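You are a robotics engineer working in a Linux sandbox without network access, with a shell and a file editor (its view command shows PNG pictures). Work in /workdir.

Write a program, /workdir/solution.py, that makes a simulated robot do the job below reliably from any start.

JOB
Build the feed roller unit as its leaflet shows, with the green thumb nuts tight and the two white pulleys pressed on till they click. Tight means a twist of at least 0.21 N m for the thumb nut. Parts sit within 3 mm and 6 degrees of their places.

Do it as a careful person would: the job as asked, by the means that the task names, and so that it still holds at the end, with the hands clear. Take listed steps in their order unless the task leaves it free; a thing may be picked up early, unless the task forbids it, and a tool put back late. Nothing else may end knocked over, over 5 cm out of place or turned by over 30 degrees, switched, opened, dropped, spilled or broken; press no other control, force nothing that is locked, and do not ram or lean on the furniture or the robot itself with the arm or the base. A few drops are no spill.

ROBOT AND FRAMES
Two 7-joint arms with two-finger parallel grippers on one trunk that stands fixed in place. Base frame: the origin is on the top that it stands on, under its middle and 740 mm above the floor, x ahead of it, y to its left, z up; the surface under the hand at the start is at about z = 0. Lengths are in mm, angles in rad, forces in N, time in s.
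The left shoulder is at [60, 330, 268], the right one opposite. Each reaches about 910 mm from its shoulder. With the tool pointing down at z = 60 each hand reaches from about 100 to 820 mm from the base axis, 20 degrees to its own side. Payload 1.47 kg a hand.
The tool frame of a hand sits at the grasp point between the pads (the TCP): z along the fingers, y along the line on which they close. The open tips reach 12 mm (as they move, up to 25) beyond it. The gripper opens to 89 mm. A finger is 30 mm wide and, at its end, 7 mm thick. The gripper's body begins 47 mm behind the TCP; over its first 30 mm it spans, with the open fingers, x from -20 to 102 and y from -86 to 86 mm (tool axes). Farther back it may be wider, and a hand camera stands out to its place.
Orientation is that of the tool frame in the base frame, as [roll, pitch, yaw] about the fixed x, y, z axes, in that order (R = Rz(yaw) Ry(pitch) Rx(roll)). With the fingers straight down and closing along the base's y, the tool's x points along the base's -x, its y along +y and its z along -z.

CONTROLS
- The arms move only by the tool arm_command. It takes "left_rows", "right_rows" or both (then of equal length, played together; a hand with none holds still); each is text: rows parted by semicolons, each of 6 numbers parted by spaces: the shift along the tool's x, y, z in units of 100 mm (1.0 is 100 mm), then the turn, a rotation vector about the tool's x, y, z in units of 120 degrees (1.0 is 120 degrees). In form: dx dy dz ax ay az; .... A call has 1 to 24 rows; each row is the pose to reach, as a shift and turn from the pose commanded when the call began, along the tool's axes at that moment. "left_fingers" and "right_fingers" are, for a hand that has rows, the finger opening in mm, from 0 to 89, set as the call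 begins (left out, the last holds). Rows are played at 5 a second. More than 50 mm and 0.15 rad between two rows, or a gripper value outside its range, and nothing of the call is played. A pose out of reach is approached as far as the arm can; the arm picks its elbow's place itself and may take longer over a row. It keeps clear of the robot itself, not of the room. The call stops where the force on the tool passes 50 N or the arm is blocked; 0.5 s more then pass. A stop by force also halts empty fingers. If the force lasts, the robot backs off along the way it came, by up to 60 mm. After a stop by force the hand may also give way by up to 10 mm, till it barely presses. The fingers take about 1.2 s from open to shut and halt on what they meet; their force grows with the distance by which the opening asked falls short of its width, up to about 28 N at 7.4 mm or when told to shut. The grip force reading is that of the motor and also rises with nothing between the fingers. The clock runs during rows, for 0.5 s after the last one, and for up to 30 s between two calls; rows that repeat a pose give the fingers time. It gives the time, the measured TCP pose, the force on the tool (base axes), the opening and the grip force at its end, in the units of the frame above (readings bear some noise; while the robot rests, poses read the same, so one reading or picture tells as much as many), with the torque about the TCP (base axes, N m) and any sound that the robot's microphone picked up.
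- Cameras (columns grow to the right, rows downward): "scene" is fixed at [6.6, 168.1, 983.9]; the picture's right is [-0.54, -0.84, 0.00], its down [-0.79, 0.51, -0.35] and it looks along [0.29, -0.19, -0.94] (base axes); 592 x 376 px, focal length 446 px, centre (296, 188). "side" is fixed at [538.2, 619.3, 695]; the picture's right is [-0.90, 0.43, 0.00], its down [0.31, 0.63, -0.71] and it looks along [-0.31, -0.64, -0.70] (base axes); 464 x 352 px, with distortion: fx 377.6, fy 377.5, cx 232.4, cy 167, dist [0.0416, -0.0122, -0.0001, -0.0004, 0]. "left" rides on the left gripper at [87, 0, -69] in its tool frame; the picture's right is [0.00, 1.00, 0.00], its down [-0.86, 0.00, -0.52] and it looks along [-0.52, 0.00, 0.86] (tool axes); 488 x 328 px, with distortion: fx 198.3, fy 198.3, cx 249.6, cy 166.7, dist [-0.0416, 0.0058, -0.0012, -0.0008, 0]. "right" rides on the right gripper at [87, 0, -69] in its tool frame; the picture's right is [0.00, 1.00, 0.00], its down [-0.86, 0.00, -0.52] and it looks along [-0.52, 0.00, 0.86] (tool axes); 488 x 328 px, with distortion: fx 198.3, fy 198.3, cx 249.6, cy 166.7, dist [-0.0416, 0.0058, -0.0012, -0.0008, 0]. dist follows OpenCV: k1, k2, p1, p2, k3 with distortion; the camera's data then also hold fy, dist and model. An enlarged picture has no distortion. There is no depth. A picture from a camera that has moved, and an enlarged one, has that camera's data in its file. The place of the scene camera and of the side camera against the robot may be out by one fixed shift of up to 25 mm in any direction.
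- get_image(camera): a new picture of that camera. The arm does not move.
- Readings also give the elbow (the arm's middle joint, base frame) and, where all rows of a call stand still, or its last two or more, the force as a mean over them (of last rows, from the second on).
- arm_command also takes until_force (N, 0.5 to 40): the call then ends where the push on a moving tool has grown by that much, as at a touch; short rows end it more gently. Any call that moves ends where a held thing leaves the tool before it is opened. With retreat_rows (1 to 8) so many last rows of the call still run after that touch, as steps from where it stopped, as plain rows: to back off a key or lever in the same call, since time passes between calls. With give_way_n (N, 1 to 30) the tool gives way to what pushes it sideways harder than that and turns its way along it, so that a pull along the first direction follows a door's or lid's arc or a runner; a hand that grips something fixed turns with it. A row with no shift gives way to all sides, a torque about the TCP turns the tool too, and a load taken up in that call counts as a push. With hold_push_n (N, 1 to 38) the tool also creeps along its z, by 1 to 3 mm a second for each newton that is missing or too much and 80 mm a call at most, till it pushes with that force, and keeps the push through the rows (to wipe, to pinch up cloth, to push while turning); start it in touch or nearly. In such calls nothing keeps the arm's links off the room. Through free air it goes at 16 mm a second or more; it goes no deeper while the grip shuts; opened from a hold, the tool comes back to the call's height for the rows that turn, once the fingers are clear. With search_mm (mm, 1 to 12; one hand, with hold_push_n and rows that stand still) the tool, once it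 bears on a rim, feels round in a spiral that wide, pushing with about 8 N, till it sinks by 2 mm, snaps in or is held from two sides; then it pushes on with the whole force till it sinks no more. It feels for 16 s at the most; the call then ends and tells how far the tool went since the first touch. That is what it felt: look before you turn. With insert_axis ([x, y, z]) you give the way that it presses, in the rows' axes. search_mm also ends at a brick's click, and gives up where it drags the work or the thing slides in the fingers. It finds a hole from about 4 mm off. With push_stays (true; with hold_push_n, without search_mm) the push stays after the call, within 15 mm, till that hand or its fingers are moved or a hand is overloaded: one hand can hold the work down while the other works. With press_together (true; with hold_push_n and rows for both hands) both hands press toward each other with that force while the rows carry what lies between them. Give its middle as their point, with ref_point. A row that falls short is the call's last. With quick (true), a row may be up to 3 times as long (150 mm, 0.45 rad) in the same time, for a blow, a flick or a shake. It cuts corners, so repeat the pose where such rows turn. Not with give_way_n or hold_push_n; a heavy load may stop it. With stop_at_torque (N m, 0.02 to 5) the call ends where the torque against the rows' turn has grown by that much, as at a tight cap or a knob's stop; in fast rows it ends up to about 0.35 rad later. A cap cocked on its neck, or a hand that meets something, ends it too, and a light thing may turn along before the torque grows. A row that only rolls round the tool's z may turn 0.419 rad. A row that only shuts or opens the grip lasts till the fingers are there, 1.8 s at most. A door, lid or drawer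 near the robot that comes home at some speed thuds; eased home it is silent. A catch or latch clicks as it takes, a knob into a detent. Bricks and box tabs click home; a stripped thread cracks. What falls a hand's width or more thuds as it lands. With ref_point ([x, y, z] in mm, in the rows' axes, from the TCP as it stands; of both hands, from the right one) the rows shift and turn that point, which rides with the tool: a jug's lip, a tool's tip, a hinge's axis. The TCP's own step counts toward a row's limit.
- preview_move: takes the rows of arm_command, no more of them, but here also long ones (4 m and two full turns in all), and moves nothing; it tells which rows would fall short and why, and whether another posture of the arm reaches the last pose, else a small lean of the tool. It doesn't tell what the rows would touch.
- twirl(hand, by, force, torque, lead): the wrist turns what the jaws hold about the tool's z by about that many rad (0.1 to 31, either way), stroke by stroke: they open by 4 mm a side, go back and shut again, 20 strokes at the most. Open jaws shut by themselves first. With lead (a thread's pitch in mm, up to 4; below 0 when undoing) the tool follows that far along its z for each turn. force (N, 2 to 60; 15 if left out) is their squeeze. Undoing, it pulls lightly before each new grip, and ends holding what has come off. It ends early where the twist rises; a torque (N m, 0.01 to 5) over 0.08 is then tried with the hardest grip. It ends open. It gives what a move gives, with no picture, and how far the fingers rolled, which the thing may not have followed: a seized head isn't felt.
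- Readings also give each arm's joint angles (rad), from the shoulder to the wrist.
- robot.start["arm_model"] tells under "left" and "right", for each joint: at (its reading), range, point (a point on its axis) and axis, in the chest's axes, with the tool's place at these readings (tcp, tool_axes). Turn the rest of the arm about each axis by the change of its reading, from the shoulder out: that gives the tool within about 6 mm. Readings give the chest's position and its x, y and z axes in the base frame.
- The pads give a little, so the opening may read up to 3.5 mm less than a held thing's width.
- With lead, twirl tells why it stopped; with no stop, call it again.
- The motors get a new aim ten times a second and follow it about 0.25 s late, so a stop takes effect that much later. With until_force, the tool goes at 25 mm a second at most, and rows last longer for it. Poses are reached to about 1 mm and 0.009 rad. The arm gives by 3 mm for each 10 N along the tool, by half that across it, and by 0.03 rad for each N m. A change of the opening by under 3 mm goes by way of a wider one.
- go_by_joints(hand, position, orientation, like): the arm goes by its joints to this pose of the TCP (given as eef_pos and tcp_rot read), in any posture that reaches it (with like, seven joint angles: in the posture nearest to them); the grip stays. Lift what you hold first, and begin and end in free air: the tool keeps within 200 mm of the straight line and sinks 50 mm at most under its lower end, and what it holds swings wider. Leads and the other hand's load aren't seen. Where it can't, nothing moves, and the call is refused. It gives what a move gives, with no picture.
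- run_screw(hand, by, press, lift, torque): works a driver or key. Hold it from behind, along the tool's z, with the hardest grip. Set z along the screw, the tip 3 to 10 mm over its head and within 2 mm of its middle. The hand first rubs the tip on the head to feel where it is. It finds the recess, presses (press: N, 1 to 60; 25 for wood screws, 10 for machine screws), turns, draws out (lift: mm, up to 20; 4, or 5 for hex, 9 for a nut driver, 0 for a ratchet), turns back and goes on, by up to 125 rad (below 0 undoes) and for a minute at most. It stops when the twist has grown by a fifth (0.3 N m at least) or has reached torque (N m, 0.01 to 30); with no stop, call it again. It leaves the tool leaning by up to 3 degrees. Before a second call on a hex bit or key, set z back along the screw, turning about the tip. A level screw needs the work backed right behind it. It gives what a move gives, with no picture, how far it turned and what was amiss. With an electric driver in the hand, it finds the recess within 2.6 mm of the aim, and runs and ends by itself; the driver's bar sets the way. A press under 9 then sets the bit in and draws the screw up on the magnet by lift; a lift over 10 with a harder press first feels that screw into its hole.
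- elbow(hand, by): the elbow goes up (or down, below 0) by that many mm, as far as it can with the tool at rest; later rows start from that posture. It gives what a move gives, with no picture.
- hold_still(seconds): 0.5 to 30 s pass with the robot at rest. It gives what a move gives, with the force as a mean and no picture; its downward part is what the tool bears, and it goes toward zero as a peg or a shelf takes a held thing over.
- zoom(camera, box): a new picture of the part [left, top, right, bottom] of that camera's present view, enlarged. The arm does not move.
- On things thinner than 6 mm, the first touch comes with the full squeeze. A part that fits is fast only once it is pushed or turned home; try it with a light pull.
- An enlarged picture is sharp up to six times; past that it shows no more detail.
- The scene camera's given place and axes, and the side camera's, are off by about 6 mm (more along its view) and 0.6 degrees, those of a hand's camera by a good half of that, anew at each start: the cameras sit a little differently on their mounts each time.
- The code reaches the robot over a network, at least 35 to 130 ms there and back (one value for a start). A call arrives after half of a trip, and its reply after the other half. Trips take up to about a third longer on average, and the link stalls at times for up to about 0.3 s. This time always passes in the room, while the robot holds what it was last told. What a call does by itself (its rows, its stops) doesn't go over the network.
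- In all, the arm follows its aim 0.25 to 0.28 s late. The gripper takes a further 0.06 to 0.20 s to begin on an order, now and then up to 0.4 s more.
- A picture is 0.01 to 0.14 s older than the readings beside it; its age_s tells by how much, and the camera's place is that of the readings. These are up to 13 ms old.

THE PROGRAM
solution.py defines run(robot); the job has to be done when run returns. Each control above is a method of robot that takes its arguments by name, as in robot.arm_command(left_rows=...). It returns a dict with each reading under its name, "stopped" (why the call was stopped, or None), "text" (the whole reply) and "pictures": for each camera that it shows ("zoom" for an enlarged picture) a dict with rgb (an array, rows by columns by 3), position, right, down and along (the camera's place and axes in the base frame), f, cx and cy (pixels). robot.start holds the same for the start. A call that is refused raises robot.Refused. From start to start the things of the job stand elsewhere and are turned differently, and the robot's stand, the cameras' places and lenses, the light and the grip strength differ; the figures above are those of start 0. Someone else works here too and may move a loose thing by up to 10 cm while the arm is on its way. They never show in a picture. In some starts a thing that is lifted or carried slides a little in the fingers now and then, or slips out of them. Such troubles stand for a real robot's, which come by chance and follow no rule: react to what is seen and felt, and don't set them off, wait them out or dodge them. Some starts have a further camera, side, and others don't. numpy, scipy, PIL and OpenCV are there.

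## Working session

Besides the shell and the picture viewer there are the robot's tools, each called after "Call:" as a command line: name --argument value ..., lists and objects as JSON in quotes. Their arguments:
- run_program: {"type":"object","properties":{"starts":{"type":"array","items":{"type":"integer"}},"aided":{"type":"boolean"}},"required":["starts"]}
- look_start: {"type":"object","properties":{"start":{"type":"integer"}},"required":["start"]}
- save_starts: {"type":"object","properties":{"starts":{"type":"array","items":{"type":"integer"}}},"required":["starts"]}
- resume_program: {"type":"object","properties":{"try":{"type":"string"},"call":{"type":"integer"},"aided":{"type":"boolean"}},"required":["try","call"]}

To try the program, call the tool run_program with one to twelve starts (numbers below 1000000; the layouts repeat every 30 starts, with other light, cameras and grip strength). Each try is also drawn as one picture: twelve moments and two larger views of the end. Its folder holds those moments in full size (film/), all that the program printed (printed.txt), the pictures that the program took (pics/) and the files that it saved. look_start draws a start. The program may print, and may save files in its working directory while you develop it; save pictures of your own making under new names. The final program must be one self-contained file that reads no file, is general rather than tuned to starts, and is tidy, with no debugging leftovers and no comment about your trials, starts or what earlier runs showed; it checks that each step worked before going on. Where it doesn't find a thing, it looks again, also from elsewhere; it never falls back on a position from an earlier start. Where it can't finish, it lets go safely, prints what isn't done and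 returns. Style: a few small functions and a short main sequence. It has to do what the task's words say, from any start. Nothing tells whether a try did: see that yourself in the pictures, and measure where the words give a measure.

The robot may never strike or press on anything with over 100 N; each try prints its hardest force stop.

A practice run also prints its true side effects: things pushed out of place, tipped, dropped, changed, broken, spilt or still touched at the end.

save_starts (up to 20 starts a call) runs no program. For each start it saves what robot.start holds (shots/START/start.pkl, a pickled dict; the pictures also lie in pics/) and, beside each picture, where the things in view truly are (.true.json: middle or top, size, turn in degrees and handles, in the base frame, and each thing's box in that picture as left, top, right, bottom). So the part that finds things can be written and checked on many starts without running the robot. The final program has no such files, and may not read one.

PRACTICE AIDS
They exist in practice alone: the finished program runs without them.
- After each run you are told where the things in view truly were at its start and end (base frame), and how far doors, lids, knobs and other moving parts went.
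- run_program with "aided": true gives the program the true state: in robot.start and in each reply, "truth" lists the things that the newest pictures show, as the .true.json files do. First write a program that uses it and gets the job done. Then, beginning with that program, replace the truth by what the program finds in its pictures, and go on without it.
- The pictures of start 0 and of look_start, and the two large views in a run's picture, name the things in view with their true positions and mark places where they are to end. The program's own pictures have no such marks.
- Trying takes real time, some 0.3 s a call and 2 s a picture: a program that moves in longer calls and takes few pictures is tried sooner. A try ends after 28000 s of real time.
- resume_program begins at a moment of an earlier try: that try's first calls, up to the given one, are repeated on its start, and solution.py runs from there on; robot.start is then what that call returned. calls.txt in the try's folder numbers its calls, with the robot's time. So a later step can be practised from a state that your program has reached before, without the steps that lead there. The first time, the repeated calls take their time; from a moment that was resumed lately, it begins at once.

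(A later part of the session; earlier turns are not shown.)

```bash
cd /workdir; ls; wc -l src/*
```

```text
__pycache__
dev
mont.py
pics
rb.sh
runs
shots
solution.py
src
start0
v
xb.sh
  134 src/10_head.py
  111 src/20_parts.py
  194 src/30_vision.py
  177 src/35_find.py
  161 src/40_arm.py
   94 src/45_grasp.py
  331 src/50_bench.py
  330 src/60_work.py
   12 src/70_main.py
 1544 total
```

```bash
cd /workdir; cat src/10_head* src/20_parts* src/30_vision*
```

```text
"""Builds the feed roller unit.

Both hand cameras are calibrated on the base plate and survey the bench. Each
part is then measured from close by, stood upright if need be, carried over,
measured again in the fingers, fitted by touch and checked where it sits.
Lengths are in mm, angles in rad, forces in N.
"""
from collections import Counter, namedtuple
from contextlib import suppress
from functools import lru_cache
from itertools import product

import cv2
import numpy as np
from scipy.optimize import least_squares
from scipy.spatial.transform import Rotation

X, Y, Z = np.eye(3)
DEG = np.pi / 180
LEVEL = X + Y
FLIP = np.diag([1.0, -1.0, -1.0])
WRIST = 247.0


# ---------------------------------------------------------------- geometry

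class Pose(namedtuple("Pose", "p R")):
    """A place and a rotation matrix; a @ b is the pose b, given in a's frame."""

    def __matmul__(self, other):
        return Pose(self.p + self.R @ other.p, self.R @ other.R)

    def inverse(self):
        return Pose(-self.R.T @ self.p, self.R.T)

    def moved(self, shift):
        return Pose(self.p + shift, self.R)

    def carry(self, points):
        return self.p + points @ self.R.T

    @property
    def axis(self):
        return self.R[:, 2]


def unit(v):
    return v / (np.linalg.norm(v, axis=-1, keepdims=True) + 1e-12)


def apart(a, b):
    """The level distance between places."""
    return np.linalg.norm((a - b) * LEVEL, axis=-1)


def spin(vector):
    return cv2.Rodrigues(np.asarray(vector, float))[0]


def turn_between(start, end):
    """The rotation vector, in base axes, that takes one orientation to another."""
    return Rotation.from_matrix(end @ start.T).as_rotvec()


def heading(angle):
    return np.array([np.cos(angle), np.sin(angle), 0.0])


def bearing(v):
    return np.arctan2(v[1], v[0])


def wrap(angle):
    return (angle + np.pi) % (2 * np.pi) - np.pi


def tilt_of(axis):
    return np.arccos(np.clip(axis[2], -1, 1))


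def leaning(azimuth, tilt):
    """The orientation whose z leans by tilt toward azimuth."""
    return spin(Z * azimuth) @ spin(Y * tilt)


def pointing_down(yaw, pitch=0.0):
    """The tool's orientation with its camera side toward yaw, raised by pitch."""
    return leaning(yaw, -pitch) @ FLIP


def more_upright(pose, most):
    """The tool's pose, turned about the wrist till it leans by no more than most, at the same height."""
    R = spin(unit(np.cross(Z, pose.axis)) * max(0, tilt_of(-pose.axis) - most)) @ pose.R
    return Pose(pose.p + WRIST * (R[:, 2] - pose.axis) * LEVEL, R)


def spread(reach, step):
    return np.arange(-(reach // step), reach // step + 1) * step


def grid(*ranges):
    return np.stack(np.meshgrid(*ranges, indexing="ij"), -1).reshape(-1, len(ranges))


def circle(radius, centre, count):
    """Points of a level circle, each followed by its tangent."""
    angle = (np.arange(count) + 0.5) * 2 * np.pi / count
    c, s, zero = np.cos(angle), np.sin(angle), np.zeros(count)
    return np.c_[centre + radius * np.c_[c, s, zero], -s, c, zero]


def segment(start, end, count):
    """Points of a straight edge, each followed by its tangent."""
    start, end = np.asarray(start, float), np.asarray(end, float)
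    share = (np.arange(count)[:, None] + 0.5) / count
    return np.c_[start + share * (end - start), np.tile(unit(end - start), (count, 1))]


class Block(namedtuple("Block", "centre half top yaw radius slope", defaults=(0.0, 0.0, 0.0))):
    """An obstacle: a rounded rectangle on the bench, with a top that may rise along its x."""

    def offsets(self, points):
        """How far points lie beside the block, and how far over its top."""
        dx, dy = points[..., 0] - self.centre[0], points[..., 1] - self.centre[1]
        c, s = np.cos(self.yaw), np.sin(self.yaw)
        x, y = c * dx + s * dy, c * dy - s * dx
        beside = np.hypot((np.abs(x) - self.half[0]).clip(0), (np.abs(y) - self.half[1]).clip(0)) - self.radius
        return beside, points[..., 2] - self.top - self.slope * (x + self.half[0]).clip(0, 2 * self.half[0])

    def gap(self, points):
        beside, over = self.offsets(points)
        return np.maximum(beside, over * 2 / (1 + 2 * self.slope))


# ------------------------------------------------------------------- parts

class Round:
    """A turned part: cylinders (radius, length) from foot to top, about its middle."""

    rolls = np.arange(0, 360, 12) * DEG

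    def __init__(self, name, steps, bore=0.0, hub=0.0, chamfer=0.7, reversible=False):
        self.name, self.bore, self.reversible = name, bore, reversible
        self.length = sum(length for _, length in steps)
        self.radius = max(radius for radius, _ in steps)
        levels = np.cumsum([0] + [length for _, length in steps]) - self.length / 2
        self.steps = np.c_[[radius for radius, _ in steps], levels[:-1], levels[1:]]
        rims = [(r, z, inward) for r, low, high in self.steps for z, inward in ((low, chamfer), (high, -chamfer))]
        rims += [(r, side * self.length / 2, -side * inward) for r, inward in ((bore, chamfer), (hub, 0)) if r
                 for side in (-1, 1)]
        self.rims = np.vstack([np.c_[circle(r, Z * z, count), np.full(count, inward)]
                               for r, z, inward in rims for count in [int(14 + 1.6 * r)]])
        self.width, self.long = 2 * self.radius, self.length > 50
        low, high = self.waist = self.steps[self.steps[:, 0].argmax(), 1:]
        self.skin = np.vstack([circle(0.85 * self.radius, Z * z, 16)[:, :3] for z in np.linspace(low + 1, high - 1, 4)])
        self.corners = grid([-self.radius, self.radius], [-self.radius, self.radius], [-self.length / 2, self.length / 2])

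    def outline(self, eye):
        """The rims and flanks seen from eye, as points and tangents in the part's frame."""
        foreshortening = np.linalg.norm(np.cross(self.rims[:, 3:6], unit(eye)), axis=1)
        edges = [self.rims[np.arange(len(self.rims)) * 0.618 % 1 < foreshortening]]
        for (radius, low, high), side in product(self.steps, (-1, 1)):
            foot = radius * heading(bearing(eye) + side * np.arccos(radius / max(np.hypot(*eye[:2]), radius)))
            count = min(int((high - low) * np.hypot(*unit(eye)[:2]) / 2.2), 16)
            edges.append(np.c_[segment(foot + Z * low, foot + Z * high, count), np.zeros(count)])
        edges = np.vstack(edges)
        edges = edges[~self.hides(edges[:, :3], eye)]
        return edges[:, :3] + edges[:, 6:] * Z, edges[:, 3:6]

    def hides(self, points, eye):
        ray, hidden = eye - points, np.zeros(len(points), bool)
        nearest = -(points[:, :2] * ray[:, :2]).sum(1) / (ray[:, :2] ** 2).sum(1)
        for radius, low, high in self.steps:
            first, last = np.sort((np.array([low + 0.1, high - 0.1]) - points[:, 2:]) / (ray[:, 2:] + 1e-9)).clip(0, 1).T
            passing = points[:, :2] + nearest.clip(first, last)[:, None] * ray[:, :2]
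            hidden |= (last > first) & (np.hypot(*passing.T) < radius - 0.1)
        return hidden

    def depth(self, R):
        """How far the part reaches below its middle when turned by R."""
        rise = R[2, 2]
        return (self.steps[:, :1] * np.sqrt(max(1 - rise ** 2, 0)) - self.steps[:, 1:] * rise).max()

    def block(self, pose):
        half = (np.hypot(*pose.axis[:2]) * self.length / 2, 0)
        return Block(pose.p, half, pose.p[2] + self.depth(-pose.R), bearing(pose.axis), self.radius)


class Plate:
    """A flat bar with holes (place along x, radius), about its middle."""

    rolls, reversible, long = (0.0, np.pi), True, False

    def __init__(self, name, size, holes=()):
        self.name, self.size = name, np.array(size, float)
        self.width, self.length, self.waist = size[1], size[2], (-size[2] / 2, size[2] / 2)
        self.corners = self.size / 2 * grid([-1, 1], [-1, 1], [-1, 1])
        rim = self.corners[[1, 5, 7, 3]]
        self.edges = np.vstack([segment(rim[k - 1], rim[k], 16 + 14 * (k % 2)) for k in range(4)]
                               + [circle(r, X * x + Z * (size[2] / 2 - 0.7), 20) for x, r in holes])

    def outline(self, eye):
        return self.edges[:, :3], self.edges[:, 3:]

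    def depth(self, R):
        return np.abs(R[2]) @ self.size / 2

    def block(self, pose):
        return Block(pose.p, self.size / 2, pose.p[2] + self.depth(pose.R), bearing(pose.R[:, 0]))


SHAFT_X, STUD_X, STUD_TOP, UNIT_TOP = 17.0, 66.0, 127.0, 122.0
BASE = Plate("base plate", (180, 80, 16), [(-SHAFT_X, 7.15), (SHAFT_X, 7.15)])
TOP = Plate("top plate", (164, 40, 10), [(-STUD_X, 4.4), (-SHAFT_X, 7.15), (SHAFT_X, 7.15), (STUD_X, 4.4)])
PAD = Plate("pad", (225, 150, 8))
RACK = Plate("pin rack", (84, 84, 15))
BUSH = Round("bronze bush", [(7, 9.5), (11, 9)], bore=4.15)
SHAFT = Round("roller shaft", [(4, 17), (5, 77), (4, 22), (3, 14)], chamfer=0.5)
ROLLER = Round("feed roller", [(15, 22)], bore=5.2, hub=9.5, chamfer=1.0, reversible=True)
SLEEVE = Round("short sleeve", [(9, 30)], bore=5.2, reversible=True)
PILLAR = Round("long pillar", [(8, 88)], bore=4.3, reversible=True)
NUT = Round("thumb nut", [(9, 6), (14.8, 10)], bore=4.1, chamfer=0.6)
PULLEY = Round("pulley", [(13, 14)], bore=3.0, chamfer=0.2, reversible=True)

# The leaflet's steps: the part, its places along the base plate, the height of its middle
# over the base plate's top when it is home, and the height at which its foot first engages.
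Step = namedtuple("Step", "shape places middle mouth")
ON_SHAFTS, ON_STUDS = (SHAFT_X, -SHAFT_X), (STUD_X, -STUD_X)
STEPS = [Step(BUSH, ON_SHAFTS, -0.25, 0), Step(SHAFT, ON_SHAFTS, 57, 9), Step(ROLLER, ON_SHAFTS, 20, 122),
         Step(SLEEVE, ON_SHAFTS, 46, 122), Step(ROLLER, ON_SHAFTS, 72, 122), Step(PILLAR, ON_STUDS, 44, 111),
         Step(TOP, (0.0,), 93, 111), Step(NUT, ON_STUDS, 106, 111), Step(BUSH, ON_SHAFTS, 97.75, 122),
         Step(PULLEY, ON_SHAFTS, 115, 122)]
ORDER = [(step, x) for step in STEPS for x in step.places]
KIT = Counter(step.shape for step, _ in ORDER)

# What the robot reports when a part has come fast.
FAST = {NUT: "torque asked for", PULLEY: "snap"}

# Lowest and highest tint against the bench (log red/green, log green/blue), and log brightness against the surround.
TINTS = {BASE: ((-0.7, -0.15), (-0.17, 0.17)), TOP: ((-2, -2), (-0.2, -0.18)), PAD: ((-0.05, 0.1), (0.45, 0.8)),
         BUSH: ((-0.05, 0.1), (0.6, 1.6)), ROLLER: ((0.25, 0.1), (2, 2)), SLEEVE: ((-0.2, -0.3), (0.25, 0.25)),
         NUT: ((-3, 0.1), (-0.25, 2)), PULLEY: ((-0.15, -0.15), (0.2, 0.2)),
         PILLAR: ((-0.2, -0.3), (0.3, 0.45)), SHAFT: ((-0.2, -0.3), (0.35, 0.6))}
TINTS[RACK] = TINTS[PAD]
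SHADES = {SLEEVE: (-9, -0.25), PULLEY: (0, 9)}
# ------------------------------------------------------------------ vision

def edge_tensor(image):
    """The colour gradient's products xx, xy and yy at each pixel."""
    image = cv2.GaussianBlur(image, (0, 0), 0.7)
    gx, gy = (cv2.Sobel(image, cv2.CV_32F, *order) / 8 for order in ((1, 0), (0, 1)))
    return np.dstack([(gx * gx).sum(2), (gx * gy).sum(2), (gy * gy).sum(2)])


def ridges(tensor):
    """A vector at each pixel: about 1 long on any clear edge, at twice the angle of its normal."""
    xx, xy, yy = np.moveaxis(tensor, 2, 0)
    return np.dstack([xx - yy, 2 * xy]) / (cv2.dilate(xx + yy, np.ones((3, 3))) + 0.05)[..., None]


def camera_pose(picture):
    return Pose(np.array(picture["position"]), np.array([picture[name] for name in ("right", "down", "along")]).T)


class View:
    """An enlarged picture with its camera's place and the edges that it shows."""

    def __init__(self, picture, distance, error, grey):
        self.rgb, self.f, self.grey = picture["rgb"], picture["f"], grey
        self.centre = np.array([picture["cx"], picture["cy"]]) - 0.5
        self.told = camera_pose(picture)
        self.correct(error)
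        image = np.sqrt(self.rgb.astype(np.float32))
        self.tensor = edge_tensor(image)
        self.scale = min(1.0, distance / self.f / 0.7)
        self.field = ridges(edge_tensor(cv2.resize(image, None, fx=self.scale, fy=self.scale,
                                                   interpolation=cv2.INTER_AREA)))
        self.news = np.zeros(self.rgb.shape[:2], np.float32)

    def correct(self, error):
        self.eye, self.axes = self.told @ Pose(error[:3], spin(error[3:]))

    def project(self, points):
        local = (points - self.eye) @ self.axes
        return self.centre + self.f * local[..., :2] / local[..., 2:]

    def on_plane(self, pixels, height):
        pixels = np.asarray(pixels, float)
        rays = np.insert((pixels - self.centre) / self.f, 2, 1.0, axis=-1) @ self.axes.T
        return self.eye + rays * (height - self.eye[2]) / rays[..., 2:]

    def shows(self, points, margin=2):
        pixels = self.project(points)
        return ((pixels > margin) & (pixels < np.array(self.rgb.shape[1::-1]) - 1 - margin)).all(-1)

    def sample(self, image, points):
        pixels = self.project(points).astype(np.float32)
        return cv2.remap(image, pixels[..., 0], pixels[..., 1], cv2.INTER_CUBIC)

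    def trace(self, shape, pose):
        """A shape's visible edge points, the way across each in space, and its normal in the picture."""
        points, tangents = shape.outline(pose.R.T @ (self.eye - pose.p))
        points, tangents = pose.carry(points), tangents @ pose.R.T
        along = unit(self.project(points + 0.1 * tangents) - self.project(points))
        return points, unit(np.cross(points - self.eye, tangents)), along[:, 1] - 1j * along[:, 0]

    def forget(self, earlier, spared):
        """Blanks the edges that earlier views show too, other than in the spared area, and notes where others crowd."""
        points = self.on_plane(grid(*map(np.arange, self.rgb.shape[:2]))[:, ::-1], 10.0).reshape(self.rgb.shape)
        before = np.zeros(self.rgb.shape[:2], np.float32)
        for view in sorted(earlier, key=lambda view: -apart(view.eye, self.eye)):
            before = np.where(view.shows(points), view.sample(view.tensor[..., ::2].sum(2), points), before)
        new = cv2.dilate(before, np.ones((7, 7))) < 0.2 * self.tensor[..., ::2].sum(2)
        self.news = cv2.GaussianBlur(np.float32(new & (self.tensor[..., ::2].sum(2) > 0.08)), (0, 0), 6)
        self.field *= cv2.resize(np.float32(new | (spared.offsets(points)[0] <= 0)), self.field.shape[1::-1])[..., None]

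    def agreement(self, shape, pose, shifts):
        """For each shift of the shape, how much of its outline lies on edges (0 to 1)."""
        points, _, normal = self.trace(shape, pose)
        pixels = ((self.project(points) + 0.5) * self.scale).astype(int)
        steps = np.rint((self.project(pose.p + shifts) - self.project(pose.p)) * self.scale).astype(int)
        inner, outer = pixels - pixels.min(0), steps - steps.min(0)
        size = inner.max(0) + outer.max(0) + 1
        if size.max() > 1500:
            return np.zeros(len(shifts))
        template = np.zeros((inner[:, 1].max() + 1, inner[:, 0].max() + 1, 2), np.float32)
        np.add.at(template, (inner[:, 1], inner[:, 0]), np.c_[(normal ** 2).real, (normal ** 2).imag] / len(points))
        window = cv2.warpAffine(self.field, np.c_[np.eye(2), -pixels.min(0) - steps.min(0)], size.tolist(),
                                flags=cv2.INTER_NEAREST)
        return cv2.matchTemplate(window, template, cv2.TM_CCORR)[outer[:, 1], outer[:, 0]]

    def nearest_edges(self, shape, pose, reach):
        """Outline points, the way across each, how far along it the picture's edge lies, and a weight."""
        points, across, normal = self.trace(shape, pose)
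        offsets = np.linspace(-reach, reach, 25)
        tensor = self.sample(self.tensor, points[:, None] + offsets[:, None] * across[:, None])
        weights = np.c_[normal.real ** 2, 2 * normal.real * normal.imag, normal.imag ** 2]
        strength = np.sqrt(np.einsum("pok,pk->po", tensor, weights).clip(0))
        peaks = np.zeros_like(strength)
        peaks[:, 1:-1] = strength[:, 1:-1] * (strength[:, 1:-1] >= np.maximum(strength[:, :-2], strength[:, 2:]))
        best = (np.sqrt(peaks) * np.exp(-(offsets / reach) ** 2)).argmax(1)
        weight = np.minimum(peaks[np.arange(len(points)), best] / 0.25, 1) * self.shows(points)
        return points, across, offsets[best], weight

    def colour(self, points):
        """The colour at a grid of points, balanced so that the bench is grey and glare white."""
        return np.clip(self.sample(self.rgb, points) / self.grey, 0, 255 / self.grey.max())

    def tint(self, points):
        red, green, blue = np.moveaxis(np.log(self.colour(points) + 4), -1, 0)
        return np.stack([red - green, green - blue, (red + green + blue) / 3], -1)

    def likeness(self, shape, pose):
        """How well the colours at that pose suit the part (0 to 1)."""
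        if isinstance(shape, Plate):
            face = grid(spread(shape.size[0] / 2, 9), spread(shape.size[1] / 2, 9), [shape.length / 2])
            return min(1.0, 2 * suits(self.tint(pose.carry(face)[None]), shape).mean())
        tint = self.tint(pose.carry(shape.skin)[None])[0]
        around = np.median(self.tint(circle(shape.radius + 9, pose.p, 24)[None, :, :3])[0, :, 2])
        low, high = SHADES.get(shape, (-9, 9))
        return min(1.0, 2 * np.mean(suits(tint, shape) & (low < tint[:, 2] - around) & (tint[:, 2] - around < high)))


def suits(tint, shape):
    low, high = TINTS[shape]
    return ((tint[..., :2] > low) & (tint[..., :2] < high)).all(-1)


def bench_colour(views):
    """The prevailing colour in a camera's pictures."""
    pixels = np.vstack([view.rgb[::8, ::8].reshape(-1, 3) for view in views]) + 4.0
    return np.median(pixels / pixels[:, 1:2], axis=0)


Fit = namedtuple("Fit", "shape pose score")


def scan(views, shape, poses, shifts):
    """Each pose at its best shift, the best first."""
    fits = []
    for pose in poses:
        scores = np.mean([view.agreement(shape, pose, shifts) for view in views], axis=0)
        fits.append(Fit(shape, pose.moved(shifts[scores.argmax()]), scores.max()))
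    return sorted(fits, key=lambda fit: -fit.score)


def refine(views, shape, pose, give, axes=np.eye(3), reaches=(2.0, 1.5, 1.0, 0.8, 0.6, 0.6)):
    """Draws the outline onto the edges; give is how far it may shift along and turn about the axes."""
    freedom, total = np.kron(np.eye(2), axes) * give, np.zeros(6)
    for reach in reaches:
        found = [view.nearest_edges(shape, pose, reach) for view in views]
        points, across, offset, weight = (np.concatenate(column) for column in zip(*found))
        slope, step = np.c_[across, np.cross(points - pose.p, across)] @ freedom, np.zeros(6)
        for _ in range(4):
            weighted = slope.T * weight / (1 + ((offset - slope @ step) / (0.35 * reach)) ** 2)
            step = np.linalg.solve(weighted @ slope + np.eye(6), weighted @ offset - total)
        total, twist = total + step, freedom @ step
        pose = Pose(pose.p + twist[:3], spin(twist[3:]) @ pose.R)
    return Fit(shape, pose, np.mean(weight * np.exp(-((offset - slope @ step) / 0.35) ** 2)))


def resting(shape, place, support, tilts, turns):
    """Poses of a part on a support at that height, at each tilt and so many azimuths."""
    poses = []
    for tilt in tilts:
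        half = shape.reversible and tilt == 90
        for k in range(1 if tilt % 180 == 0 else turns // 2 if half else turns):
            R = leaning(2 * np.pi * k / turns, tilt * DEG)
            poses.append(Pose(np.array([place[0], place[1], support + shape.depth(R)]), R))
    return poses


def calibrate(views, base):
    """The camera's error on its mount and the base plate's fit, from several views of the plate."""
    sightings = []
    for view in views:
        rough = scan([view], BASE, [base], grid(spread(14, 1.0), spread(14, 1.0), [0.0]))[0].pose
        seen = refine([view], BASE, rough, (5, 5, 5, 0.02, 0.02, 0.05), reaches=(3, 3, 2, 1.5, 1, 1)).pose
        points, across, offset, weight = view.nearest_edges(BASE, seen, 0.8)
        pixels = view.project(points + offset[:, None] * across)
        sightings.append((seen.inverse().carry(points), pixels, unit(view.project(points + across) - pixels), weight))

    def placed(x):
        return Pose(base.p + x[6:9], spin(Z * x[9]) @ base.R)

    def misfit(x):
        gaps = [x[:6] / (30, 30, 30, 0.1, 0.1, 0.1)]
        for view, (points, pixels, normal, weight) in zip(views, sightings):
            view.correct(x[:6])
            gaps.append(((view.project(placed(x).carry(points)) - pixels) * normal).sum(1) * weight)
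        return np.concatenate(gaps)

    x = np.zeros(10)
    for scale in (3.0, 0.5):
        x = least_squares(misfit, x, loss="cauchy", f_scale=scale, x_scale="jac").x
    for view in views:
        view.correct(x[:6])
    return x[:6], refine(views, BASE, placed(x), np.zeros(6), reaches=(0.8,))
```

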